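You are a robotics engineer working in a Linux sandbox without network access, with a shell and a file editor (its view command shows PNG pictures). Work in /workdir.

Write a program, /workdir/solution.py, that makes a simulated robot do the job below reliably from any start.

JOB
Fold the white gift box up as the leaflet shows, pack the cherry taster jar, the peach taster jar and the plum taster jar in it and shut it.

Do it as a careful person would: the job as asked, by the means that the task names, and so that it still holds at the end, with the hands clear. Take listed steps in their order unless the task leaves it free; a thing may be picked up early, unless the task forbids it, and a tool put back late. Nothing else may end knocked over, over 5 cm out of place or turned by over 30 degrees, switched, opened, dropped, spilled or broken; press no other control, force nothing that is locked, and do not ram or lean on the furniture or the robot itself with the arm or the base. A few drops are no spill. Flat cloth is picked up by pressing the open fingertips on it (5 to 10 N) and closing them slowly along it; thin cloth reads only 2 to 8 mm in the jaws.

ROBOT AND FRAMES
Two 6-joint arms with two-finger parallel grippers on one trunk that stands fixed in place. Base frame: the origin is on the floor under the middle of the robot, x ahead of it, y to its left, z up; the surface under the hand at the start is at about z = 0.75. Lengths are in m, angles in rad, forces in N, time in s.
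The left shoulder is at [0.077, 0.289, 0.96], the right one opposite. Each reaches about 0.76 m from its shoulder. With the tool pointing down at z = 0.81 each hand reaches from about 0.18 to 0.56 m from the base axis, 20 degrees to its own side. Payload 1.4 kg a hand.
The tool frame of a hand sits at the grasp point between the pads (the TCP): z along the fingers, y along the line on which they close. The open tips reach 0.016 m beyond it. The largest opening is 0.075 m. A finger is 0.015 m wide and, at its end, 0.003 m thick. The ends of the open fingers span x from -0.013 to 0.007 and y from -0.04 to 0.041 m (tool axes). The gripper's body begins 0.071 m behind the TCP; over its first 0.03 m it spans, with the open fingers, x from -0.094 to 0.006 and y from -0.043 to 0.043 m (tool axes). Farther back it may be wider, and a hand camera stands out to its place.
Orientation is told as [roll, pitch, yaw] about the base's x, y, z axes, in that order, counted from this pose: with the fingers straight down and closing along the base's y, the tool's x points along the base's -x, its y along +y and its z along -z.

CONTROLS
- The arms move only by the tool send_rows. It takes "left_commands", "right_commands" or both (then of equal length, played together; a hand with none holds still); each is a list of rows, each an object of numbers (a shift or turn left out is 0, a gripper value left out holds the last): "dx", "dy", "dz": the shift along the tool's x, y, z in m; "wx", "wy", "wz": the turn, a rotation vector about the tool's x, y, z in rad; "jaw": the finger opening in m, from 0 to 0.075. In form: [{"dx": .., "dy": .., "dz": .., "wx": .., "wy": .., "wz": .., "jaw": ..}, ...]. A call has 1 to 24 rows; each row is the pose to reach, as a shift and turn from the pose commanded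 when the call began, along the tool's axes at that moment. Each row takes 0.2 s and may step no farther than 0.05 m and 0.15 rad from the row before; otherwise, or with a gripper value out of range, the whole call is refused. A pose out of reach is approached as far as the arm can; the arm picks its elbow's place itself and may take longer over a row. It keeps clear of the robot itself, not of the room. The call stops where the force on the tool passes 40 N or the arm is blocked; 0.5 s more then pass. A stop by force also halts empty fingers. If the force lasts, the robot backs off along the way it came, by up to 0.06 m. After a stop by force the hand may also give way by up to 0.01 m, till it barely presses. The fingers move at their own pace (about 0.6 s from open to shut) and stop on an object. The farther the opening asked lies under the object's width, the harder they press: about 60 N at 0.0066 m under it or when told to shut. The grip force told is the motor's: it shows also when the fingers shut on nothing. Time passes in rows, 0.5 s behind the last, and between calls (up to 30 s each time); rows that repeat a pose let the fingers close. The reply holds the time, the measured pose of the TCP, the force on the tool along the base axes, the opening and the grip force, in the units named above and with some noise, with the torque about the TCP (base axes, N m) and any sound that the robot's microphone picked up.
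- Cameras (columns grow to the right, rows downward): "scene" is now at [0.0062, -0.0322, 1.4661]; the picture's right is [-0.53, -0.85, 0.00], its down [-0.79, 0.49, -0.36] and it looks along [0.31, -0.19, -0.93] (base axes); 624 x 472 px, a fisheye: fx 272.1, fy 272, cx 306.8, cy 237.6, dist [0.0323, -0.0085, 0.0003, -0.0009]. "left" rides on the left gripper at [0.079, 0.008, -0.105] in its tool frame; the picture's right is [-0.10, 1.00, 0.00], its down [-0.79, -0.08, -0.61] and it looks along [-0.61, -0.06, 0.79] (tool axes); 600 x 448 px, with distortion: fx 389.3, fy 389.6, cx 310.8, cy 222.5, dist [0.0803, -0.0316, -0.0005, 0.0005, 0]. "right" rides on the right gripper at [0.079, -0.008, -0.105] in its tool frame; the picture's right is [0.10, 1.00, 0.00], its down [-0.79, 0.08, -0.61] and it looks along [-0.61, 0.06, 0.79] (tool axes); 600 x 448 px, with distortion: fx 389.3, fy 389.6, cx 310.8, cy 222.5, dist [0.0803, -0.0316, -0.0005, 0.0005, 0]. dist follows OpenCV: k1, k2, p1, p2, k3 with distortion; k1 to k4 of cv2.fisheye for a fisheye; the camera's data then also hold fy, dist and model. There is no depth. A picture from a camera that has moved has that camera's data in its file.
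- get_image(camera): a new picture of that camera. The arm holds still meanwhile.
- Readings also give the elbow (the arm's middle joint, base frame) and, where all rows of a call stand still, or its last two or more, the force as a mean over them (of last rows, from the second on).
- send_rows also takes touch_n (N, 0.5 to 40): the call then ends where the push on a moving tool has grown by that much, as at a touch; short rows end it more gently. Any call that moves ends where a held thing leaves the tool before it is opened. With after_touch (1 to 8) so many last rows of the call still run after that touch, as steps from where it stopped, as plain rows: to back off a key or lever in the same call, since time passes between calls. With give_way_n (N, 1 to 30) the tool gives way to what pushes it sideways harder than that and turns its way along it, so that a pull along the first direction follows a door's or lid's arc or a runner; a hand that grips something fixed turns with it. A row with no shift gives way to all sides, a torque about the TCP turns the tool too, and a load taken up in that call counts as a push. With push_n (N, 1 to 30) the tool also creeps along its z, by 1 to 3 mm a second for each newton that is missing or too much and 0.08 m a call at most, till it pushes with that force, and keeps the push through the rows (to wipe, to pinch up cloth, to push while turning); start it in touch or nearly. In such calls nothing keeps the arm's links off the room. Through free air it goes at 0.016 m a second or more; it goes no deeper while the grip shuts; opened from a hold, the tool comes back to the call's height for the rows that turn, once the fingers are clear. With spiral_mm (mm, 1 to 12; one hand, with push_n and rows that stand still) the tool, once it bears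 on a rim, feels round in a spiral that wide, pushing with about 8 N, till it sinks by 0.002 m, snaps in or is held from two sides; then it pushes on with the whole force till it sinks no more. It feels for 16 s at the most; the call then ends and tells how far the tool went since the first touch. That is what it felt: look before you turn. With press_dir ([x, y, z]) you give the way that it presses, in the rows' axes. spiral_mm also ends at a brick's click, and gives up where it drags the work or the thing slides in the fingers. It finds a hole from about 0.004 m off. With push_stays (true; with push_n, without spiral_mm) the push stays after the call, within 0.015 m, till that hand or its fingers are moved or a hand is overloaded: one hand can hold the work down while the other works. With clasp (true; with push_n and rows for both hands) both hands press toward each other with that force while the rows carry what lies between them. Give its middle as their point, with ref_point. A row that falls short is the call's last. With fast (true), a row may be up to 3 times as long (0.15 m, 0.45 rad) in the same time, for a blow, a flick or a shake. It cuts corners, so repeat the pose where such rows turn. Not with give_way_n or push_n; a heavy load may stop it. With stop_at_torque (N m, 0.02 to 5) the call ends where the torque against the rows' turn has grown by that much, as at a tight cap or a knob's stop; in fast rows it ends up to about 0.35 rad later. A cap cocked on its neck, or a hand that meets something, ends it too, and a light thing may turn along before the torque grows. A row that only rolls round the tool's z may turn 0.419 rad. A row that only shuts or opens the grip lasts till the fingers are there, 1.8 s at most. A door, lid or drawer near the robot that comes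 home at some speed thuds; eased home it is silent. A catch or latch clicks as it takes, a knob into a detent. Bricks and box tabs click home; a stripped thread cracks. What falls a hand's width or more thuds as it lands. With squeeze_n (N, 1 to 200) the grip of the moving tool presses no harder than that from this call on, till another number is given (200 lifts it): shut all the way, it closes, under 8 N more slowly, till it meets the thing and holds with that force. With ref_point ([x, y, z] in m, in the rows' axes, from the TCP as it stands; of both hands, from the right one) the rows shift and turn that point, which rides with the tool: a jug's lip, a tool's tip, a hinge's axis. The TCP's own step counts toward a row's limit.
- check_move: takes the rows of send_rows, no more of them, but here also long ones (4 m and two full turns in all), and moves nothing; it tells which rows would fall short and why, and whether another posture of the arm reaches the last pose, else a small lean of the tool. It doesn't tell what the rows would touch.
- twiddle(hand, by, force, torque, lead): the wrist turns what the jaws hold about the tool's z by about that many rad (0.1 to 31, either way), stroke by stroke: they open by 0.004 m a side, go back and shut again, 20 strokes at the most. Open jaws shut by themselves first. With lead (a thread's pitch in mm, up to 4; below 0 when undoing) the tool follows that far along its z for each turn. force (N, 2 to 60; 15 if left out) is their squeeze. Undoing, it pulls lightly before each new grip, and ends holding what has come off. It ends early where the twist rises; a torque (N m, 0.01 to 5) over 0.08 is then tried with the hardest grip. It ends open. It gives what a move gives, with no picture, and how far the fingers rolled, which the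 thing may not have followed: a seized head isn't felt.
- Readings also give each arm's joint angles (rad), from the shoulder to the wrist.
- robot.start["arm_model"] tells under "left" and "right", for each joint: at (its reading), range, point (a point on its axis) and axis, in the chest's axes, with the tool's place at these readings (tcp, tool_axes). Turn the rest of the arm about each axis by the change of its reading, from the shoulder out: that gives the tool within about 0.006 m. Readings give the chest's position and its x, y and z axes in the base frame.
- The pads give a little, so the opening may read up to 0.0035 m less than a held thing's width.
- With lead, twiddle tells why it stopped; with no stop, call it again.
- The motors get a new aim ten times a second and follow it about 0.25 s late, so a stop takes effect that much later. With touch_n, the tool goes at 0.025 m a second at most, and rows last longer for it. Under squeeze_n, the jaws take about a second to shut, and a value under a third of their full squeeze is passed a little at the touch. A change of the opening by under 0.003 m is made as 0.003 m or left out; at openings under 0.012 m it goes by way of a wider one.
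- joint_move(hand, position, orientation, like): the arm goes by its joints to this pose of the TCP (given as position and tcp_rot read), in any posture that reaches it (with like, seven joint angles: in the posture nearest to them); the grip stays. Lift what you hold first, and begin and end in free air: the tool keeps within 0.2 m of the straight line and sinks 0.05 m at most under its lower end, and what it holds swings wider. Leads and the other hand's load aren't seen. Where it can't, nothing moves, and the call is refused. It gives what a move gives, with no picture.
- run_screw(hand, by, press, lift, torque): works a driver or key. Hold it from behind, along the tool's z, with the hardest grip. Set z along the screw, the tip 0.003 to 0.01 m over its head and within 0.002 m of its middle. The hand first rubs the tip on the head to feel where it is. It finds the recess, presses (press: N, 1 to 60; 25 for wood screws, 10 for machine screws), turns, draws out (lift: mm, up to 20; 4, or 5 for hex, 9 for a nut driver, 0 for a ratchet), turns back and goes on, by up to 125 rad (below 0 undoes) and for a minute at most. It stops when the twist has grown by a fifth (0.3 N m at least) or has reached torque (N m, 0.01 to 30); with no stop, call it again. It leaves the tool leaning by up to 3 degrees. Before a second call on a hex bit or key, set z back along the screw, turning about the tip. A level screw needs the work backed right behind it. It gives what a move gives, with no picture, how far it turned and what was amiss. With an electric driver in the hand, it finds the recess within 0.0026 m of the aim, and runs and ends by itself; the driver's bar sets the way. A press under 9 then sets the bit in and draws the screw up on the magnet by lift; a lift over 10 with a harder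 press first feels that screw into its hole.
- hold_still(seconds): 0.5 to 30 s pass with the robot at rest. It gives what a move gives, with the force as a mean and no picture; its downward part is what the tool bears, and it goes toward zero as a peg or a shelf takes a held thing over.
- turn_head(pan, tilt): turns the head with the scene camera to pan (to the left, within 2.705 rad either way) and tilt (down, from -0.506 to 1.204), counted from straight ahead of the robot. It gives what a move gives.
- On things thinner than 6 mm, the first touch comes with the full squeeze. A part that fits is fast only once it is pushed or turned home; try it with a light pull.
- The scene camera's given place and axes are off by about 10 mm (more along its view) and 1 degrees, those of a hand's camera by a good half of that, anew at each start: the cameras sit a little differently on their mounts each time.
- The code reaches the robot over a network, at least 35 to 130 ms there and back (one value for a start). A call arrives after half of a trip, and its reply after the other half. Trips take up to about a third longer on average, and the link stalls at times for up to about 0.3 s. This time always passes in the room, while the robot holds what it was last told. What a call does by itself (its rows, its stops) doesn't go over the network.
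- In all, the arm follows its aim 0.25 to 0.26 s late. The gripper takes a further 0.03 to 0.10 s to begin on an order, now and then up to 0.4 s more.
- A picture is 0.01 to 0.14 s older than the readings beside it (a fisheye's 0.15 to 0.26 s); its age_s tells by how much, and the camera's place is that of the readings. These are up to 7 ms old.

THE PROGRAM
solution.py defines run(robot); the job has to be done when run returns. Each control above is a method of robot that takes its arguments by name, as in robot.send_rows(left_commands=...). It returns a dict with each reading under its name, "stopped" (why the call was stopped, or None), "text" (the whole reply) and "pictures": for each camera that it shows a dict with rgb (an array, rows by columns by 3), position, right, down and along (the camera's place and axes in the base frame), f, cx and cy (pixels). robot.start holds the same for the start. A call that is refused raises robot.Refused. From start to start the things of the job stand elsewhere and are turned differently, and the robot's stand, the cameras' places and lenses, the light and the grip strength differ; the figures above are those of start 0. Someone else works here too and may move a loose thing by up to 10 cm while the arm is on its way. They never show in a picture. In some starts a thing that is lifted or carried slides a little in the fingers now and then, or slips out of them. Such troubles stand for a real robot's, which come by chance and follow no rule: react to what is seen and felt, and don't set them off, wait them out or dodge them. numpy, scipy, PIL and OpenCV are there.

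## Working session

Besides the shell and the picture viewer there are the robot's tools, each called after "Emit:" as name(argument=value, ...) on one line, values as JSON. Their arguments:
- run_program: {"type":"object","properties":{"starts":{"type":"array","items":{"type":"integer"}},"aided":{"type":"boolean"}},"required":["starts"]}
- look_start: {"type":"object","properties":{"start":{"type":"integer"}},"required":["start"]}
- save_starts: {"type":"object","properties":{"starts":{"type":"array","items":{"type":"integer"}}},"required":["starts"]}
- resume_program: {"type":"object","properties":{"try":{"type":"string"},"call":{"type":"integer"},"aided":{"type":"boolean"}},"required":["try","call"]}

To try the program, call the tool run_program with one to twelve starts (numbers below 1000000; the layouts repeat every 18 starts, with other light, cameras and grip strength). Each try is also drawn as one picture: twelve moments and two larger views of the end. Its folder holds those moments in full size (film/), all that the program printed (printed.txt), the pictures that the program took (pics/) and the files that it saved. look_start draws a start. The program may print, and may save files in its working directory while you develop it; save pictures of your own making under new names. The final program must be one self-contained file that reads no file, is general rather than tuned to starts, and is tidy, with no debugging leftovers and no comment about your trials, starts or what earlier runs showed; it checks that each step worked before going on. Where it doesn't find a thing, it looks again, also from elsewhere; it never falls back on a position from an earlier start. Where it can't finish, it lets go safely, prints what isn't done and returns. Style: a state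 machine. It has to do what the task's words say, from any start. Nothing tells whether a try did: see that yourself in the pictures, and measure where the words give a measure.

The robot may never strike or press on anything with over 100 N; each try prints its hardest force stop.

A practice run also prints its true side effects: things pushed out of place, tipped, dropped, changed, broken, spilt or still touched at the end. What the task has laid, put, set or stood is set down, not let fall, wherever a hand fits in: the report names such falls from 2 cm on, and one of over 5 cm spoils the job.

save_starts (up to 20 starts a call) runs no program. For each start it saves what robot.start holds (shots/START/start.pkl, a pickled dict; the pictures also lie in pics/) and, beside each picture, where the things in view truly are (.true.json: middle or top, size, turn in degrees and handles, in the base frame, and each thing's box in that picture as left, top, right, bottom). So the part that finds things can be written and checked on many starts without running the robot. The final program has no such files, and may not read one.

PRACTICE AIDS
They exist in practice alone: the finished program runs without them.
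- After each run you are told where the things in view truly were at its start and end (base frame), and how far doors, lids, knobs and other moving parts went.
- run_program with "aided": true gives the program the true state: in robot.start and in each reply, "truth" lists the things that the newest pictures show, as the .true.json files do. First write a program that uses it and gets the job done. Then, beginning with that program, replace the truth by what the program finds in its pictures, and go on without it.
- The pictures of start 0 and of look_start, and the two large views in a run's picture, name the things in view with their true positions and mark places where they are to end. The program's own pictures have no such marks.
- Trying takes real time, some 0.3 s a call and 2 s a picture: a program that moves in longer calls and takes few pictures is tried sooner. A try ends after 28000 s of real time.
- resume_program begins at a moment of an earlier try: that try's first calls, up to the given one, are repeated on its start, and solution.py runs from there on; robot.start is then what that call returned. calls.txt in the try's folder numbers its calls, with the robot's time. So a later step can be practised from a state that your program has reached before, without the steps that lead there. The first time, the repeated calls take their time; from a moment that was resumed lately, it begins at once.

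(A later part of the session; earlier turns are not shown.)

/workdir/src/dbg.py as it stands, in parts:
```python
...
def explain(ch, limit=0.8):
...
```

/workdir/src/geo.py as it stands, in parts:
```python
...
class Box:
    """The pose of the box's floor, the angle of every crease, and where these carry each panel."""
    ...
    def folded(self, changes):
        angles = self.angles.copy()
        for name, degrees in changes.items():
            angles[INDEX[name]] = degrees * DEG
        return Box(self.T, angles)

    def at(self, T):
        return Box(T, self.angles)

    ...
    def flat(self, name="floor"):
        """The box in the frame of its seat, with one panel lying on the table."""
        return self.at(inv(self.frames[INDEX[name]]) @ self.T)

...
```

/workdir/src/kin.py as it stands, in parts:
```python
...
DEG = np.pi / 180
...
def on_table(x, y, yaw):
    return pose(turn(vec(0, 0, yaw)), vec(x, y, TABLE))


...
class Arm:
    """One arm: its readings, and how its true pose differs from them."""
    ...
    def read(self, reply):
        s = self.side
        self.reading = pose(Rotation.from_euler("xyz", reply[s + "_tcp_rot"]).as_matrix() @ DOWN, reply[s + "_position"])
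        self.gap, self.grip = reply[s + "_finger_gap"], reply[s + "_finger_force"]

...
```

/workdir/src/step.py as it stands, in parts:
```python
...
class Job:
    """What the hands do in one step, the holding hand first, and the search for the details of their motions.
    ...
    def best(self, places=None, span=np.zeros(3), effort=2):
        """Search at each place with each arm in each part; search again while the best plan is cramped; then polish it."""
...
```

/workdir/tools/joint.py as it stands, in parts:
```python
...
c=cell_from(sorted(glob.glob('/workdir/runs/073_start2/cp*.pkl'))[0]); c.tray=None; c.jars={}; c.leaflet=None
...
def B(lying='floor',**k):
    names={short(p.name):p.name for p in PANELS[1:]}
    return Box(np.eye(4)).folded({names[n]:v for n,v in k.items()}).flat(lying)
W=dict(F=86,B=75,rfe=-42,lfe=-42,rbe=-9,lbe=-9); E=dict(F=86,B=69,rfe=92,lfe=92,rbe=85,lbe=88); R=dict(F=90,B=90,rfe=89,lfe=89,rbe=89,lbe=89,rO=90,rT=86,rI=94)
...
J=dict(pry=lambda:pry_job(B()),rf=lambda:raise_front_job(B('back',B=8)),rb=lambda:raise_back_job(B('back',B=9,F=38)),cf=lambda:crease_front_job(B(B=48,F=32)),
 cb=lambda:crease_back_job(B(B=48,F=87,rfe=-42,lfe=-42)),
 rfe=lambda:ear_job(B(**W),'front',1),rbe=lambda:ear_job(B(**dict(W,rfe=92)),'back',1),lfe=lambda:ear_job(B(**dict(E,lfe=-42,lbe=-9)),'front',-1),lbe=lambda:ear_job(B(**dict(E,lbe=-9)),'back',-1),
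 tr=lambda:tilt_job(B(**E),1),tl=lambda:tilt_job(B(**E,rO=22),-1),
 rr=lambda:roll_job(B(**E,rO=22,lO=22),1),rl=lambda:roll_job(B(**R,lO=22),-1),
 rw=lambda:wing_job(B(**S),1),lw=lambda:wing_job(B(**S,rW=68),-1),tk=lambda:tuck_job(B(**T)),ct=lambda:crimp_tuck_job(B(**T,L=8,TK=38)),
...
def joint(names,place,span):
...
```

```bash
cd /workdir && pkill -f tools/joint.py; export OMP_NUM_THREADS=1; cat > /tmp/j.py <<'E'
import sys; sys.argv=['x']
exec(open('/workdir/tools/joint.py').read())
import time
t=time.time()
print(joint(['rb'],np.array([0.41,0.06,25*DEG]),np.array([0.09,0.0,0.3])),time.time()-t)
ch=Job(c,*J['rb']()).best([np.array([0.40,0.06,25*DEG])],np.array([0.02,0.0,0.15]),0); explain(ch)
print(c.arms[0].error, Arm.USUAL)
E
python3 /tmp/j.py; cat src/motions.py
```

```text
('6157422 (0.45 0.06   28) rb:r-107.7', np.float64(6157421.822957792)) 1.983593225479126
  l cost 8968249.2 room -106.44 flaws 13.0 seat 0.0; 0.0 lee -87.9; 0.0 obst -2.0 b58; 1.5 jump -11.9; 1.0 obst -6.1 b46; 0.0 box(h0) -103.4 b22; 0.1 box(h0) -106.4 b22; 0.2 box(h0) -6.0 b59; 1.0 box(h0) -6.0 b59; 1.0 arms -3.1; 1.1 box(h0) -6.0 b59; 1.1 box(h1) -1.2 b24; 1.1 arms -3.0; 1.2 box(h0) -6
  x -51 -30 1.00 1.00 -2.08 -52 216 0.80 0.16 2.09 -27 185 0.25 -0.48 -3.64 0.40 0.06 0.59
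[ 0.     0.     0.     0.     0.     0.     0.001  0.001  0.008  0.01   0.    -0.019  0.     0.     0.     0.     0.     0.     0.     0.     0.   ] [ 0.     0.     0.     0.     0.     0.     0.001  0.001  0.008  0.01   0.    -0.019  0.     0.     0.     0.     0.     0.     0.     0.     0.   ]


# ---------------------------------------------------------------- motions of one hand at the box

LEAN, ROLL = (-1.0, 1.0), (-4.0, 4.0)
TURN = [LEAN, LEAN, ROLL]
HOVER = 7 * MM
READY, HOLD, WORK, LEAVE = 0, 10, 20, 30
WINGS = ("wing", 1), ("wing", -1)


def raised(T, height):
    return shifted(T, height * EZ)


class Motion:
    """A family of ways for a hand: the bounds of its numbers and, for given numbers, its keys, flaws and rooms."""
    laden = False

    def flaws(self, *numbers):
        return []

    def rooms(self, *numbers):
        return []

    def strain(self, *all_keys):
        return []


def inside(names, x, y):
    """How far, in millimetres, a place on the flat blank lies within one of some panels."""
    return -np.min([PANELS[INDEX[name]].beyond(np.array([x, y]) * MM) for name in names], 0) / MM


class Press(Motion):
    """The shut fingertips push a panel down: a lying one on the table, or one whose outer face is up on what bears it."""

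    def __init__(self, box, panel, xs, ys, force, lying=True):
        self.now, self.box, self.panel, self.force = box.local(), box.flat(panel if lying else "floor"), panel, force
        self.height, self.narrow = (7 if lying else -4), panel[0] == "top"
        self.bounds = [xs, ys] + TURN

    def keys(self, x, y, *turned):
        R = tool_turn(*turned)
        T = placed(R, self.box.spot(self.panel, x, y, self.height))
        touch = raised(placed(R, self.now.spot(self.panel, x, y, self.height)), MM)
        above = backed(touch, 35 * MM)
        return [Key(HOLD, above, 0, self.now), Key(HOLD, touch, 0, self.now, rest=2 * self.narrow),
                Key(HOLD + 1, T, 0, self.box, self.force, speed=0.06, rest=2), Key(LEAVE, T, 0, None), Key(LEAVE, above, 0, None)]

    def flaws(self, x, y, lean_x, lean_y, roll):
        return [1.5 * lean_x, 1.5 * lean_y] + [5 * lean_x, 3 * lean_y, 4 * np.sin(roll)] * self.narrow

    def strain(self, held, work=()):
        """How the other hand's push tends to spin the box about this hold."""
        return [np.cross(apply(key.T, TIP) - apply(held[2].T, TIP), key.force)[..., 2] / (12 * MM * norm(self.force)) for key in work]


class Drag(Motion):
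    """One of two hands that press lightly on the lying card and slide it over the table."""

    def __init__(self, box, stops):
        self.now, self.box, self.stops = box.local(), box.flat(), stops
        self.lying = [p.name for p, corners in zip(PANELS, self.box.corners()) if corners[:, 2].max() < CARD]
        self.bounds = [(-0.21, 0.21), (-0.1, 0.25)] + TURN * 2

    def keys(self, x, y, *turned):
        start, end = np.array(turned[:3]), np.array(turned[3:])
        tips = [rotate(stop, vec(x, y, HOVER)) + stop[:3, 3] for stop in self.stops]
        poses = [placed(tool_turn(*start + t * (end - start)), tip) for t, tip in zip(np.linspace(0, 1, len(tips)), tips)]
        boxes = [self.box.at(stop) for stop in self.stops]
        keys = [Key(READY, backed(poses[0], 50 * MM), 0, self.now), Key(HOLD, poses[0], 0, boxes[0], -8 * EZ, speed=0.06, rest=1)]
        for T, box, way in zip(poses[1:], boxes[1:], np.diff(tips, axis=0)):
            keys.append(Key(WORK, T, 0, box, 2 * way / (norm(way)[..., None] + 5 * MM) - 8 * EZ, speed=0.07))
        return keys + [Key(WORK, T, 0, box, -5 * EZ, rest=1), Key(LEAVE, T, 0, box), Key(LEAVE, backed(T, 50 * MM), 0, box)]

    def flaws(self, x, y, *turned):
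        return [turned[i] for i in (0, 1, 3, 4)] + [0.5 * (turned[2] - turned[5])]

    def rooms(self, x, y, *turned):
        return [inside(self.lying, x / MM, y / MM) / 9]

    def strain(self, one, other):
        return [np.minimum(norm(apply(one[1].T, TIP) - apply(other[1].T, TIP)) - 0.21, 0) / 0.03]


class Pry(Motion):
    """A finger's pad pushes against the front wall's cut edge and lifts it by friction, turning the floor about the back crease."""
    JAW, LEAN = 40 * MM, 9 * DEG

    def __init__(self, box, push):
        self.states, self.push = [box.folded({"back": a}).flat("back") for a in (0, 10, 21, 32, 44)], push
        self.bounds = [(-78, 78), (0.02, 0.25), (-1, 1)]

    def keys(self, x, heel, flip):
        R, pad = tool_turn(heel * np.sign(flip), self.LEAN, np.pi * (flip < 0)), vec(0, -np.sign(flip) * self.JAW / 2, TIP[2])
        at = lambda box, beyond: placed(R, box.spot("front", x, -112.4 - beyond, 0) + HOVER * EZ, pad)
        flat, last, touched = self.states[0], self.states[-1], ("front",)
        outside, edge = at(flat, 12), at(flat, 0)
        keys = [Key(WORK, raised(outside, 30 * MM), self.JAW, flat), Key(WORK, outside, self.JAW, flat, -4.5 * EZ, speed=0.06, rest=1),
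                Key(WORK, edge, self.JAW, flat, [0, 5, -6], touched, speed=0.04),
                Key(WORK, edge, self.JAW, flat, [0, self.push, -5], touched, speed=0.04)]
        keys += [Key(WORK, at(box, 0), self.JAW, box, rotate(box.T, [0, self.push, -0.5]), touched, speed=0.04) for box in self.states[1:]]
        return keys + [Key(WORK, at(last, 12), self.JAW, last, speed=0.08)]

    def flaws(self, x, heel, flip):
        return [5 * (heel - 0.1)]

    def rooms(self, x, heel, flip):
        return [(abs(x) - 14) / 7]


class Sweep(Motion):
    """The shut fingertips push on a panel's outer face and turn it about its crease."""

    def __init__(self, box, crease, start, end, angle, press=1.0, touched=(), early=False):
        self.now, self.box, self.crease, self.press = box.local(), box.flat(), crease, press
        self.early, self.touched = early, (crease,) + touched
        first = max(box[crease] + 5, 25)
        self.states = [self.box.folded({crease: a}) for a in np.linspace(first, angle, int((angle - first) / 36) + 2)]
        self.bounds = start + TURN + end + TURN

    def keys(self, *numbers):
        k = INDEX[self.crease]
        start, end = np.array(numbers[:5]), np.array(numbers[5:])
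        keys = self.entry(*start)
        for box, t in zip(self.states, np.linspace(0, 1, len(self.states))):
            x, y, *turned = np.r_[start[:2] + t * t * (end - start)[:2], start[2:] + t * (end - start)[2:]]
            R, normal, out = tool_turn(*turned), box.frames[k, :3, 2], rotate(box.frames[k], PANELS[k].out)
            wedge = np.clip(-R[..., 2] @ normal, 0, 0.7)[..., None]
            push = PANELS[k].moment / ((vec(x, y, 0) * MM - PANELS[k].pivot) @ PANELS[k].out)[..., None]
            T = placed(R, box.spot(self.crease, x, y, -4))
            stage = HOLD + 1 if self.early and t == 0 else WORK
            keys.append(Key(stage, T, 0, box, push * (normal - wedge * out) * (1 if t else 0.6), self.touched, speed=0.08))
        return keys + [Key(WORK, T, 0, box, normal * push * self.press, self.touched, rest=5, dwell=12 * (self.press > 1)),
                       Key(WORK, backed(T, 20 * MM), 0, box, touched=self.touched), Key(WORK, backed(T, 75 * MM), 0, box)]

    def entry(self, x, y, *turned):
        """The way behind the panel, along the fingers."""
        box, stage = (self.now, READY) if self.early else (self.box, WORK)
        R = tool_turn(*turned)
        inside = box.spot(self.crease, x, y, -18)
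        inside[..., 2] = np.maximum(inside[..., 2], HOVER)
        T = placed(R, inside)
        return [Key(stage, backed(T, 50 * MM), 0, box), Key(stage, backed(T, 20 * MM), 0, box, speed=0.08), Key(stage, T, 0, box, speed=0.08)]

    def flaws(self, *numbers):
        return [0.5 * (a - b) for a, b in zip(numbers[2:5], numbers[7:])]

    def rooms(self, *numbers):
        start, end = np.array(numbers[:2]), np.array(numbers[5:7])
        notch = [(x * np.sign(start[0]) - 14) / 8 for x in (start[0], end[0])] * (self.crease == "front")
        return notch + [inside(self.touched, *start + t * (end - start)) / 4 + 1 * (t > 0) for t in np.linspace(0, 1, 5)]


class Stroke(Motion):
    """The shut fingertips lead an ear round, low down and near its end, where its wall yields least."""
    LEVER = 40

    def __init__(self, box, ear, angle):
        self.box, self.ear = box.flat(), ear
        self.states = [self.box.folded({ear: a}) for a in np.linspace(box[ear] + 5, angle, int((angle - box[ear]) / 28) + 2)]
        self.bounds = [(11, 24)] + TURN * 2

    def keys(self, height, *turned):
        k, start, end = INDEX[self.ear], np.array(turned[:3]), np.array(turned[3:])
        x, y = self.ear[1] * (89.6 + self.LEVER), np.sign(PANELS[k].outline[0, 1]) * (51.5 + height)
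        at = lambda box, t, gap: placed(tool_turn(*start + t * (end - start)), box.spot(self.ear, x, y, -gap))
        T, touch = at(self.box, 0, 17), dict(touched=(self.ear,), depth=12 * MM, speed=0.07)
        keys = [Key(WORK, backed(T, 60 * MM), 0, self.box), Key(WORK, backed(T, 25 * MM), 0, self.box, **touch), Key(WORK, T, 0, self.box, **touch)]
        for box, t in zip(self.states, np.linspace(0, 1, len(self.states))):
            T, push = at(box, t, 6), box.frames[k, :3, 2] * PANELS[k].moment / (self.LEVER * MM)
            keys.append(Key(WORK, T, 0, box, push * min(0.4 + 3 * t, 1), **touch))
        away = at(box, 1, 10)
        return keys + [Key(WORK, T, 0, box, push, rest=2, **touch), Key(WORK, away, 0, box, **touch), Key(WORK, raised(away, 30 * MM), 0, box, **touch),
                       Key(WORK, raised(away, 65 * MM), 0, box)]

    def flaws(self, height, *turned):
        return [(height - 14) / 8] + [0.4 * (a - b) for a, b in zip(turned[:3], turned[3:])]


class Pinch(Motion):
    """The fingers take a panel by its faces and lead it through some states of the box.

    Each stop is a state, a force, the point where that acts (None: at the fingers) and how long to stay.
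    """
    OPEN, REACH = 26 * MM, 85 * MM

    def __init__(self, box, panels, xs, ys, ways, stops, holds=False):
        self.now, self.panels, self.stops, self.holds = box.local(), panels, stops, holds
        self.bounds = [xs, ys, ways, (-1, 1)]

    def keys(self, x, y, way, flip):
        along, across = vec(np.cos(way), np.sin(way), 0), vec(0, 0, np.sign(flip))
        grip = pose(np.stack([np.cross(across, along), across, along], -1), vec(x, y, 1.5) * MM)
        at = lambda box: box.frames[INDEX[self.panels[0]]] @ grip
        held = dict(touched=self.panels, depth=self.REACH)
        T, stage = at(self.now), HOLD if self.holds else WORK
        keys = [Key(stage, backed(T, 65 * MM), self.OPEN, self.now), Key(stage, T, self.OPEN, self.now, speed=0.08, rest=1),
                Key(stage, T, 0, self.now, **held, rest=5, squeeze_n=40)]
        for box, force, point, dwell in self.stops:
            T = at(box)
            torque = np.zeros(3) if point is None else np.cross(point - apply(T, TIP), force)
            keys.append(Key(stage, T, 0, box, force, **held, torque=torque, speed=0.12, dwell=dwell))
        keys += [Key(LEAVE, T, 0, None, **held, speed=0.12)] * self.holds
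        return keys + [Key(LEAVE, T, self.OPEN, None, rest=2), Key(LEAVE, backed(T, 65 * MM), self.OPEN, None)]

    def flaws(self, x, y, way, flip):
        return [0.5 * (way - np.mean(self.bounds[2]))]

    def rooms(self, x, y, way, flip):
        return [inside(self.panels, x + d * np.cos(way), y + d * np.sin(way)) / 5 for d in (-8, 12)] + [(abs(x) - 14) / 7] * ("front" in self.panels)


class Roll(Motion):
    """One finger raises a side flap and rolls it over; the other comes down outside it, and the two work its tab into the slot."""
    # Outer wall, wall top and inner wall; the opening; the push along the flap's normal and downward.
    WAY = [((60, 10, 10), 14 * MM, 2.0, 0), ((88, 13, 13), 45 * MM, 2.2, 0), ((90, 30, 22), WIDE, 4.0, 0), ((90, 48, 32), WIDE, 3.5, 1),
           ((90, 60, 45), WIDE, 0, 4.5), ((90, 68, 52), 46 * MM, 0, 4.5), ((90, 80, 65), 30 * MM, 0, 4)]

    def __init__(self, box, side):
        self.box, self.side = box.flat(), side
        self.flap = [(name, side) for name in ("outer", "top", "inner")]
        self.ears = {(name, side): 90 for name in ("front ear", "back ear")}
        self.touch = dict(touched=self.flap + list(self.ears), speed=0.06, persist=3)
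        self.deep = dict(self.touch, depth=85 * MM)
        self.curl = sum(box[name] for name in self.flap)
        self.states = [self.state(step[0]) for step in self.WAY]
        self.pushed, self.jammed, self.shut = map(self.state, [(78, 50, 60), (90, 95, 63), (90, 80, 100)])
        self.bounds = [(-25, 25), (-0.2, 0.7), (-0.9, 0.9), (-0.8, 0.8), (-1, 1)]

    def state(self, angles):
        return self.box.folded({**dict(zip(self.flap, angles)), **self.ears})

    def keys(self, y, lean, first, last, flip):
        s = self.side
        turned = lambda lean, t: turn(vec(0, s * lean, 0)) @ tool_turn(0, first + t * (last - first), np.sign(flip) * np.pi / 2)
        pad = lambda jaw: vec(0, s * np.sign(flip) * jaw / 2, TIP[2])

        def on_flap(box, jaw, t, gap):
            angle = max(sum(box[name] for name in self.flap), 105) * DEG
            along, normal = vec(s * np.cos(angle), 0, np.sin(angle)), vec(-s * np.sin(angle), 0, np.cos(angle))
            tip = box.spot(self.flap[2], s * 221, y, 0) - 19 * MM * along - gap * MM * normal
            return placed(turned(lean * (1 - t), t), tip, pad(jaw)), normal

        def behind_wall(box, lean, gap):
            return placed(turned(lean, 1), box.spot(self.flap[0], s * 148, y, -gap), -pad(62 * MM) + 2 * TIP)

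        T, keys, begin = placed(turned(0, 1), vec(s * 90, y, 13) * MM), [], len(self.WAY)
        if self.curl < 85:
            jaw, begin = self.WAY[0][1], 0
            start = on_flap(self.box, jaw, 0, 22)[0]
            keys = [Key(WORK, raised(start, 45 * MM), jaw, self.box), Key(WORK, start, jaw, self.box),
                    Key(WORK, on_flap(self.box, jaw, 0, 5)[0], jaw, self.box, **self.touch)]
        elif self.curl < 245:
            start, begin = behind_wall(self.box, 0.65, 9), 5
            keys = [Key(WORK, backed(start, 50 * MM), 62 * MM, self.box), Key(WORK, start, 62 * MM, self.box, **self.touch),
                    Key(WORK, behind_wall(self.pushed, 0.35, 0), 62 * MM, self.pushed, -2 * s * EX, **self.touch)]
        for i, (box, (_, jaw, push, down)) in list(enumerate(zip(self.states, self.WAY)))[begin:]:
            pushed, normal = on_flap(box, jaw, min(i / 4, 1), 3 * (i < 4))
            keys.append(Key(WORK, pushed, jaw, box, push * normal - down * EZ, **(self.touch if i < 4 else self.deep)))
        clear = Key(WORK, backed(T, 85 * MM), 24 * MM, self.shut)
        if keys:
            keys.append(Key(WORK, shifted(T, -s * 9 * MM * EX), 30 * MM, self.jammed, -6 * EZ, **self.deep, rest=3))
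        return (keys or [clear, Key(WORK, T, 24 * MM, self.shut, **self.deep)]) + self.clinch(T) + [clear]

    def clinch(self, T):
        """Squeeze the tab over its slot, hold it there lightly so that it can sink, and rub the inner wall down."""
        key = lambda T, jaw, down, rest, **more: Key(WORK, T, jaw * MM, self.shut, -down * EZ, **self.deep, rest=rest, **more)
        tilted, couple = placed(turn(-self.side * 3 * DEG * EY) @ T[..., :3, :3], apply(T, TIP)), -self.side * 0.3 * EY
        high = raised(T, 8 * MM)
        rub = [key(high, 20, 0, 1), key(high, 9, 0, 5), key(T, 9, 8, 2)]
        return [key(T, 0, 1, 9, squeeze_n=30), key(raised(tilted, 6 * MM), 13, 0, 4, torque=couple),
                key(tilted, 13, 3.5, 3, torque=couple)] + 3 * rub + [key(T, 24, 0, 1)]

    def flaws(self, y, lean, first, last, flip):
        return [y / 15, lean, first - last, last]


class Ferry(Motion):
    """The fingers take a standing jar from its sides and stand it on the box's floor; either half may be left out."""
    HOLD_AT = 27 * MM

    def __init__(self, box, source, target, lean=(0, 0.6)):
        self.box, self.source, self.target = box.flat().folded({"lid": min(box["lid"], -5)}), source, target
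        self.laden = source is None
        self.bounds = [lean, ROLL, (-0.15, 0.15), (0, 0.14), (-1, 1)]

    def keys(self, lean, first, last, tip, flip):
        def grasp(foot, roll, tip=0):
            R = turn(vec(tip, 0, 0)) @ turn(vec(0, 0, roll))
            return placed(R @ tool_turn(lean, 0, 0), foot + rotate(R, self.HOLD_AT * EZ), 3 * MM * EZ)

        keys, held = [], 2 * JAR_RADIUS
        if self.source is not None:
            T = grasp(self.source, first)
            keys += [Key(WORK, raised(T, 50 * MM), WIDE, self.box), Key(WORK, T, WIDE, self.box, speed=0.08, rest=2),
                     Key(WORK, T, 0, self.box, gap=held, rest=6, squeeze_n=35), Key(WORK, raised(T, 50 * MM), 0, self.box, gap=held, speed=0.08)]
            for key in keys:
                key.fixed = True
        if self.target is not None:
            T = grasp(self.target, last + np.pi * (flip < 0), tip)
            keys += [Key(WORK, raised(T, 80 * MM), 0, self.box, gap=held), Key(WORK, raised(T, 18 * MM), 0, self.box, gap=held, speed=0.08),
                     Key(WORK, raised(T, MM), 0, self.box, gap=held, speed=0.03),
                     Key(WORK, T, 0, self.box, -2.5 * EZ, gap=held, speed=0.03, rest=2), Key(WORK, T, held + 10 * MM, self.box, speed=0.03, rest=3),
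                     Key(WORK, raised(T, 70 * MM), held + 10 * MM, self.box, speed=0.08)]
        return keys

    def flaws(self, lean, first, last, tip, flip):
        return [2 * lean, 8 * last, 10 * tip]


class Crimp(Motion):
    """One finger pushes a half-folded flap of the lid over, the other passes behind the lid, and the two squeeze the crease."""
    # The lid's lean and the flap's angle; the finger's lever; the spare opening; the push.
    TUCK_WAY = [(13, 72, 39, 33, 4), (17, 98, 39, 18, 4.5), (17, 118, 37, 0, 5)]
    WING_WAY = [(7, 88, 27, 25, 3.5), (7, 108, 26, 10, 5), (7, 125, 26, 0, 5), (7, 143, 27, -1, 3)]

    def __init__(self, box, flap, most=None):
        self.box, self.flap = box.flat(), flap
        self.panel, self.side = PANELS[INDEX[flap]], flap != "tuck" and flap[1]
        self.way = (self.WING_WAY + [(7, most, 28, -1.5, 1.5)] if self.side else self.TUCK_WAY)[int(box[flap] > 75):]
        self.push = vec(-0.85 * self.side, 0.15, -0.25) if self.side else -EZ
        place, lean = ((160, 178), sorted((-0.5 * self.side, -1.5 * self.side))) if self.side else ((-45, 45), (-0.7, 0.7))
        self.bounds = [place, lean, (-0.4, 0.4), (-0.3, 0.3), (-1, 1)]

    def keys(self, place, lean_x, lean_y, roll, flip):
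        R = tool_turn(lean_x, lean_y, roll) @ turn(vec(0, 0, np.pi * (flip < 0)))

        def at(box, lever, jaw, gap):
            x, y, _ = np.moveaxis(self.panel.pivot / MM + lever * self.panel.out + np.multiply.outer(place, abs(self.panel.axis)), -1, 0)
            return placed(R, box.spot(self.flap, x, y, -gap), vec(0, -np.sign(flip) * jaw / 2, TIP[2]))

        touch = dict(touched=("lid", self.flap), depth=60 * MM, speed=0.06, squeeze_n=20, persist=3)
        T = at(self.box, self.way[0][2], WIDE, 7)
        keys = [Key(WORK, backed(T, 45 * MM), WIDE, self.box), Key(WORK, T, WIDE, self.box, **touch)]
        for step in self.way:
            lid, angle, lever, spare, push = step
            box, jaw = self.box.folded({"lid": lid, self.flap: angle}), (lever * np.sin(angle * DEG) + 3.5 + spare) * MM
            T = at(box, lever, jaw, 1)
            keys.append(Key(WORK, T, jaw, box, push * self.push, **touch, rest=3 * (angle > 90), dwell=8 * (step is self.way[-1])))
        box = self.box.folded({self.flap: 0.6 * angle})
        T = at(box, lever, WIDE, 9)
        return keys + [Key(WORK, T, WIDE, box, **touch, rest=2), Key(WORK, backed(T, 55 * MM), WIDE, box)]

    def flaws(self, place, lean_x, lean_y, roll, flip):
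        return [(place - np.mean(self.bounds[0])) / np.ptp(self.bounds[0]) * 2, 3 * (lean_x + self.side), 4 * lean_y, 6 * roll]


class Shut(Motion):
    """The fingers squeeze the tuck toward the lid, lead it in behind the front wall and let it go; one of them pushes the lid down."""
    # Lid and tuck; for the fingers on the tuck and on the lid, the distance from the ridge and from the card; the push forward and down.
    WAY = [(13, 88, (41, 1), (4, 22), 0, 3), (18, 108, (41, 1), (22, 9), 0.3, 4.3), (23, 120, (40, 0), (33, 0), 0.5, 4.5),
           (38, 121, (40, 0), (35, 0), 0.5, 4.5), (52, 121, (40, 0), (36, 0), 0.3, 4), (62, 120, (39, 0), (36, 0), 0, 4),
           (70, 104, (22, 4), (36, 1), 0, 4.5), (78, 96, (8, 20), (36, 1), 0, 6), (90, 90, (3, 24), (36, 1), 0, 11)]

    def __init__(self, box):
        self.box, self.tucked = box.flat(), box["lid"] > 58 and box["lid"] + box["tuck"] > 160
        self.bounds = [(-40, 40), (-0.9, 0.9), (-0.9, 0.9), (-1, 1)]

    def keys(self, x, first_lean, last_lean, flip):
        def at(box, front, back, t):
            behind = box.spot("lid", x, 211.4 - back[0], -back[1])
            across = box.spot("tuck", x, 211.4 + front[0], -front[1]) - behind
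            jaw, slope = np.minimum(norm(across), WIDE), np.arctan2(-across[..., 2], -across[..., 1])
            R = turn(vec(slope, 0, 0)) @ tool_turn(first_lean + t * (last_lean - first_lean), 0, 0) @ turn(vec(0, 0, np.pi * (flip < 0)))
            return placed(R, behind + across / 2), jaw

        def state(lid, tuck):
            wings = {("wing", s): max(self.box["wing", s], min(45 + lid, 88)) for s in (1, -1)}
            return self.box.folded({"lid": max(lid, self.box["lid"]), "tuck": tuck, **wings})

        touch = dict(touched=("lid", "tuck"), depth=45 * MM, speed=0.06, squeeze_n=25, persist=3)
        T, jaw = at(self.box, (0, 20), (36, 8), 1) if self.tucked else at(self.box, (40, 7), (-18, 30), 0)
        keys = [Key(WORK, backed(T, 45 * MM), jaw, self.box), Key(WORK, T, jaw, self.box, **touch)]
        for i, (lid, tuck, front, back, ahead, down) in list(enumerate(self.WAY))[7 * self.tucked:]:
            box = state(lid, tuck)
            T, jaw = at(box, front, back, min(i / 5, 1))
            keys.append(Key(WORK, T, jaw, box, vec(0, -ahead, -down), **touch, rest=3 * (i in (1, 2, 5)), dwell=15 * (lid == 90)))
        return keys + [Key(WORK, raised(T, 4 * MM), jaw, box, **touch), Key(WORK, raised(T, 60 * MM), jaw, box)]

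    def flaws(self, x, first_lean, last_lean, flip):
        return [x / 20, 2 * first_lean, 2 * last_lean, 2 * (first_lean - last_lean)]
```

```bash
cd /workdir && export OMP_NUM_THREADS=1; python3 - <<'E'
s=open('tools/joint.py').read()
s=s.replace("    return Box(np.eye(4)).folded({names[n]:v for n,v in k.items()}).flat(lying)","    b=Box(np.eye(4)).folded({names[n]:v for n,v in k.items()}).flat(lying)\n    return b.at(on_table(0,0,0)@b.T)")
open('tools/joint.py','w').write(s)
E
python3 /tmp/j.py; cat src/geo.py | sed -n 60,127p
(nohup python3 tools/joint.py rb:0.06,0.12,0.18:all pry,rf,rb,cf:0.05,0.09,0.13:25,-130 cb:0.06,0.12,0.18:all rfe,rbe:0.1,0.16:all lfe,lbe:0.1,0.16:all tr,tl:0.1,0.16:all rr:0.06,0.12,0.18:all rl:0.0,0.06,0.12,0.18:all rw,lw,tk,ct,cr,cl,sh:0,0.05,0.1:-120,-90,-60 > /tmp/joint.txt 2>&1 &)
```

```text
('   41 (0.41 0.06   28) rb:r0.1', np.float64(41.26082321222385)) 1.999983549118042
  r cost 43.4 room 0.21 flaws 7.7 seat 0.0; 0.2 lag 0.7; 1.3 jump 0.8; 1 own; 1.2 box(h1) 0.7 b28; 1.4 box(h1) 0.8 b12; 1.5 box(h1) 0.2 b33
  x -48 -30 -0.08 0.41 0.17 86 201 -0.43 -0.37 1.19 9.93 250 0.06 -0.17 -2.99 0.38 0.06 0.33
[ 0.     0.     0.     0.     0.     0.     0.001  0.001  0.008  0.01   0.    -0.019  0.     0.     0.     0.     0.     0.     0.     0.     0.   ] [ 0.     0.     0.     0.     0.     0.     0.001  0.001  0.008  0.01   0.    -0.019  0.     0.     0.     0.     0.     0.     0.     0.     0.   ]
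    return panels


PANELS = make_panels()
INDEX = {p.name: i for i, p in enumerate(PANELS)}
CREASE_AXES = np.array([p.axis for p in PANELS])


class Box:
    """The pose of the box's floor, the angle of every crease, and where these carry each panel."""

    def __init__(self, T, angles=None):
        self.T = T
        self.angles = np.zeros(len(PANELS)) if angles is None else np.array(angles, float)
        frames = [T]
        for p, R in zip(PANELS[1:], turn(CREASE_AXES * self.angles[:, None])[1:]):
            frames.append(frames[INDEX[p.parent]] @ pose(R, p.pivot - R @ p.pivot))
        self.frames = np.array(frames)

    def __getitem__(self, name):
        return self.angles[INDEX[name]] / DEG

    def folded(self, changes):
        angles = self.angles.copy()
        for name, degrees in changes.items():
            angles[INDEX[name]] = degrees * DEG
        return Box(self.T, angles)

    def at(self, T):
        return Box(T, self.angles)

    def spot(self, name, x, y, z):
        """Where a point of a panel is, given in millimetres on the flat blank; z is 0 on its outer face."""
        return rotate(self.frames[INDEX[name]], vec(x, y, z) * MM) + self.frames[INDEX[name], :3, 3]

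    def corners(self):
        return [apply(F, np.c_[p.outline, np.zeros(len(p.outline))]) for p, F in zip(PANELS, self.frames)]

    def rim(self):
        """Points along all panels' outlines, those at the floor's corners first."""
        return np.vstack([self.corners()[0], rotate(self.frames[EDGE_PANEL[::5]], vec(*EDGE_POINT[::5].T, 0)) + self.frames[EDGE_PANEL[::5], :3, 3]])

    def seat(self):
        """Where the floor lies when it is pressed flat on the table."""
        normal = self.T[:3, 2]
        level = turn(unit(np.cross(normal, EZ)) * np.arccos(min(normal[2], 1))) @ self.T[:3, :3]
        low = np.array([0, -np.sign(self.T[2, 1]) * 51.5 * MM, 0])
        return on_table(*(apply(self.T, low) - level @ low)[:2], heading(level))

    def flat(self, name="floor"):
        """The box in the frame of its seat, with one panel lying on the table."""
        return self.at(inv(self.frames[INDEX[name]]) @ self.T)

    def local(self):
        return self.at(inv(self.seat()) @ self.T)

    @cached_property
    def raised(self):
        return [(p, F) for p, F, corners in zip(PANELS, inv(self.frames).astype(np.float32), self.corners()) if corners[:, 2].max() > CARD]

    def distance(self, pts, touched=(), free=False):
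        """How far points (3 by n) in the seat's frame are from the table and from every raised panel."""
        nearest = pts[2] - np.float32(CARD / 2)
        for p, F in self.raised:
            flat = F[:3, :3] @ pts + F[:3, 3:]
            gap = np.hypot(np.maximum(p.beyond(flat), 0), flat[2] - CARD / 2)
            nearest = np.minimum(nearest, gap + free if p.name in touched else gap)
        return nearest - CARD / 2
```

```bash
cd /workdir && cat src/cal.py; grep -n "def apart" -A4 src/kin.py; sed -n '/^class Arm/,$p' src/kin.py; cat tools/edit.py; cat /tmp/joint.txt
```

```text
# ---------------------------------------------------------------- calibration against the flat blank

FINGERTIPS = lambda gap: np.array([[5.7 * MM, s * (gap / 2 + 1.8 * MM), 15.1 * MM] for s in (1, -1)])


def find_fingertip(grey, guess):
    """The pixel of a dark finger's point against a brighter ground, or None."""
    u, v = guess.round().astype(int)
    crop = cv2.resize(grey[v - 32:v + 40, u - 40:u + 40], None, fx=4, fy=4, interpolation=cv2.INTER_CUBIC)
    dark = crop < (np.percentile(crop, 3) + np.percentile(crop, 70)) / 2
    label, stats = cv2.connectedComponentsWithStats(dark.astype(np.uint8))[1:3]
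    k = 1 + stats[1:, cv2.CC_STAT_AREA].argmax()
    top = stats[k, cv2.CC_STAT_TOP]
    row = np.flatnonzero(label[min(top + 20, len(label) - 1)] == k)
    if top == 0 or not 30 < len(row) < 75:
        return None
    return np.array([row.mean() + 0.5, top]) / 4 - 0.5 + [u - 40, v - 32]


class Survey:
    """Pictures of the flat blank from both hands, and the arm errors and blank's place that explain them."""

    def __init__(self, arms, box):
        self.arms, self.guess = arms, place_of(box.T)
        self.place = self.guess
        self.shots = {arm: [] for arm in arms}
        self.tips = {}

    @property
    def box(self):
        return Box(on_table(*self.place))

    def add(self, arm, sight):
        """Measure a camera's pose against the blank; tells whether the blank was found."""
        box, fixed = self.box, (np.zeros(6), np.zeros(len(PANELS)))
        wide = len(self.shots[arm]) < 3
        result = fit(box, [sight], *fixed, [np.repeat([0.06, 0.012], 3)], (40, 24, 12, 6, 3) if wide else (16, 8, 4))
        sight.T = result.cameras[0]
        result = fit(box, [sight], *fixed, [np.repeat([0.1, 0.03], 3)], (3, 2))
        if result.share < 0.65 or result.found.sum() < 45:
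            return False
        weight = np.linalg.cholesky(np.linalg.inv(result.cov[-6:, -6:] + np.diag(np.repeat([0.0015, 0.0005], 3) ** 2))).T
        self.shots[arm].append((sight.view, inv(box.T) @ result.cameras[0], weight))
        return True

    def add_fingertips(self, arm):
        views = [shot[0] for shot in self.shots[arm]]
        grey = np.max([view.rgb.mean(2) for view in views], 0).astype(np.float32)
        found = [find_fingertip(grey, guess) for guess in views[0].project(FINGERTIPS(arm.gap), arm.mount)]
        if all(px is not None for px in found):
            self.tips[arm] = views[0], FINGERTIPS(arm.gap), np.array(found)

    def misfit(self, x):
        self.place = x[:3]
        parts = [(x[:3] - self.guess) / [0.015, 0.015, 0.03]]
        for arm, error in zip(self.arms, x[3:].reshape(2, -1)):
            arm.error = error
            parts.append((error - Arm.USUAL) / Arm.SPREAD)
            if self.shots[arm]:
                views, relative, weights = zip(*self.shots[arm])
                seen, told = on_table(*self.place) @ np.array(relative), arm.camera(np.array([view.T for view in views]))
                gaps = np.c_[rotvec(seen[:, :3, :3] @ inv(told)[:, :3, :3]), seen[:, :3, 3] - told[:, :3, 3]]
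                parts.append((np.array(weights) @ gaps[:, :, None]).ravel())
            if arm in self.tips:
                view, points, pixels = self.tips[arm]
                parts.append((view.project(points, arm.mount) - pixels).ravel() / 0.5)
        return np.concatenate(parts)

    def solve(self):
        """Update the arms' errors and the blank's place; gives the mean misfit."""
        x = np.r_[self.place, self.arms[0].error, self.arms[1].error]
        scale = np.r_[0.01, 0.01, 0.01, Arm.SPREAD, Arm.SPREAD]
        x = least_squares(self.misfit, x, x_scale=scale, loss="soft_l1", f_scale=2.5, max_nfev=8).x
        return np.abs(self.misfit(x)).mean()
104:def apart(A, B):
105-    """How far two seats differ, taken at a hand's length from their middle."""
106-    return norm(A[:2, 3] - B[:2, 3]) + 0.12 * abs(wrap(heading(A) - heading(B)))
107-
108-
class Arm:
    """One arm: its readings, and how its true pose differs from them."""
    # Joint offsets (6), sag of the four loaded joints (4), lean (2) and shift (3) of the base, camera mount (6).
    USUAL = np.r_[np.zeros(6), 0.0012, 0.001, 0.008, 0.01, 0, -0.019, np.zeros(9)]
    SPREAD = np.r_[0.008, 0.01, 0.01, 0.06, 0.04, 0.04, 0.0007, 0.0007, 0.004, 0.004,
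                   0.006, 0.006, 0.02, 0.012, 0.012, 0.012, 0.012, 0.012, 0.004, 0.004, 0.006]
    # What each joint carries, in kg lumped at the joints and at the hand's middle.
    MASSES = np.triu(np.tile([0, 0.6, 1.1, 0.5, 0.5, 0, 1.2], (6, 1)))

    def __init__(self, start, side):
        self.side, self.chain = side, Chain(start, side)
        self.error = self.USUAL.copy()
        self.read(start)
        self.aim, self.jaw = self.reading, self.gap
        self.lens = View(start["pictures"][side])
        self.nominal_mount = inv(self.reading) @ self.lens.T
        self.astray = self.laden = False

    def read(self, reply):
        s = self.side
        self.reading = pose(Rotation.from_euler("xyz", reply[s + "_tcp_rot"]).as_matrix() @ DOWN, reply[s + "_position"])
        self.gap, self.grip = reply[s + "_finger_gap"], reply[s + "_finger_force"]

    def base(self):
        R, foot = turn(np.r_[self.error[10:12], 0]), self.chain.point[0]
        return pose(R, foot - R @ foot + self.error[12:15])

    def bend(self, q):
        """True joint angles less their readings."""
        T, P, axes = self.chain.forward(q)
        masses = self.MASSES @ np.concatenate([P, apply(T, [-0.038, 0, -0.115])[..., None, :]], -2)
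        moments = masses - self.MASSES.sum(1)[:, None] * P
        weight = 9.81 * (moments[..., 0] * axes[..., 1] - moments[..., 1] * axes[..., 0])
        return self.error[:6] + weight * np.r_[0, self.error[6:10], 0]

    def true_joints(self, reading):
        q = self.chain.inverse(reading)[0]
        return q + self.bend(q)

    def tool_at(self, q):
        return self.base() @ self.chain.forward(q)[0]

    @property
    def q(self):
        return self.true_joints(self.reading)

    @property
    def aims(self):
        return np.r_[self.chain.inverse(self.aim)[0], self.jaw]

    @property
    def tool(self):
        return self.tool_at(self.q)

    @property
    def mount(self):
        return self.nominal_mount @ pose(turn(self.error[15:18]), self.error[18:])

    def camera(self, read):
        """The true pose of the hand's camera, from the pose that comes with a picture."""
        return self.tool_at(self.true_joints(read @ inv(self.nominal_mount))) @ self.mount

    def solve(self, T):
        """True joint angles for true tool poses, and their least distance from a limit (below 0: out of reach)."""
        q, spare = self.chain.inverse(inv(self.base()) @ T)
        return q, np.minimum(self.leeway(q), 10 * spare - 0.05)

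    def leeway(self, q):
        offset = self.error[:6]
        return np.minimum(q - self.chain.lo - np.maximum(offset, 0), self.chain.hi + np.minimum(offset, 0) - q).min(-1)

    def levers(self, q):
        """How each joint moves and turns the fingertips."""
        T, points, axes = self.chain.forward(q)
        return np.concatenate([np.cross(axes, apply(T, TIP)[..., None, :] - points), axes], -1)

    def give(self, q, load):
        """How far the soft joints trail their aims while the fingertips exert a force and a torque."""
        return (self.levers(q) * load[..., None, :]).sum(-1) / STIFFNESS

    def push(self):
        """The force that the fingertips exert, from how far the joints trail their aims."""
        q = self.chain.inverse(self.reading)[0]
        trust = 1 / np.array([0.6, 0.8, 0.6, 0.1, 0.1, 0.1])
        torque = STIFFNESS * (self.chain.inverse(self.aim)[0] - q)
        return np.linalg.lstsq(self.levers(q)[:, :3] * trust[:, None], torque * trust, rcond=None)[0]
def edit(f,*pairs):
    s=open('/workdir/src/'+f).read()
    for a,b in zip(pairs[::2],pairs[1::2]):
        assert a in s,(f,a)
        s=s.replace(a,b)
    open('/workdir/src/'+f,'w').write(s)
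def cut(f,a,b,new):
    s=open('/workdir/src/'+f).read()
    i=s.index(a); j=len(s) if b is None else s.index(b,i)
    open('/workdir/src/'+f,'w').write(s[:i]+new+s[j:])
rb:0.06,0.12,0.18:all
   35 (0.35 0.06 -155) rb:l-0.2
  107 (0.36 0.06 -109) rb:r-0.1
   21 (0.32 0.06  -33) rb:r0.1
   38 (0.37 0.06   -4) rb:r-0.3
   29 (0.37 0.06   32) rb:r0.1
   39 (0.39 0.06   44) rb:r0.1
  105 (0.35 0.06   69) rb:r-0.1
    2 (0.44 0.06  122) rb:l0.8
    1 (0.39 0.06  142) rb:l1.4
    0 (0.37 0.06  161) rb:l1.6
    3 (0.42 0.12 -158) rb:l0.8
    5 (0.41 0.12 -152) rb:l0.7
   78 (0.40 0.12 -112) rb:l-0.7
    4 (0.36 0.12  -92) rb:l1.1
   42 (0.36 0.12   32) rb:r0.0
    3 (0.39 0.12   40) rb:r1.0
  122 (0.40 0.12   66) rb:r-0.2
   83 (0.42 0.12  122) rb:l-0.4
    4 (0.50 0.12  152) rb:l0.7
    1 (0.48 0.12  148) rb:l1.2
    0 (0.40 0.18 -169) rb:l1.6
    1 (0.42 0.18 -144) rb:l1.5
    8 (0.32 0.18 -105) rb:r0.7
  115 (0.32 0.18  -91) rb:l-0.2
    4 (0.32 0.18   47) rb:r0.7
  105 (0.40 0.18   92) rb:l-0.1
    1 (0.44 0.18  122) rb:l1.3
    1 (0.40 0.18  138) rb:l1.0
    0 (0.41 0.18  165) rb:l1.6
pry,rf,rb,cf:0.05,0.09,0.13:25,-130
    4 (0.39 0.05   23) pry:l1.6 rf:l0.9 rb:r1.4 cf:l1.2
   20 (0.39 0.05 -147) pry:r0.5 rf:r0.7 rb:l0.8 cf:r0.8
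  135 (0.39 0.09   21) pry:l1.6 rf:l0.9 rb:r-0.3 cf:l1.2
   17 (0.37 0.09 -147) pry:r0.7 rf:r0.8 rb:l1.4 cf:r1.0
```

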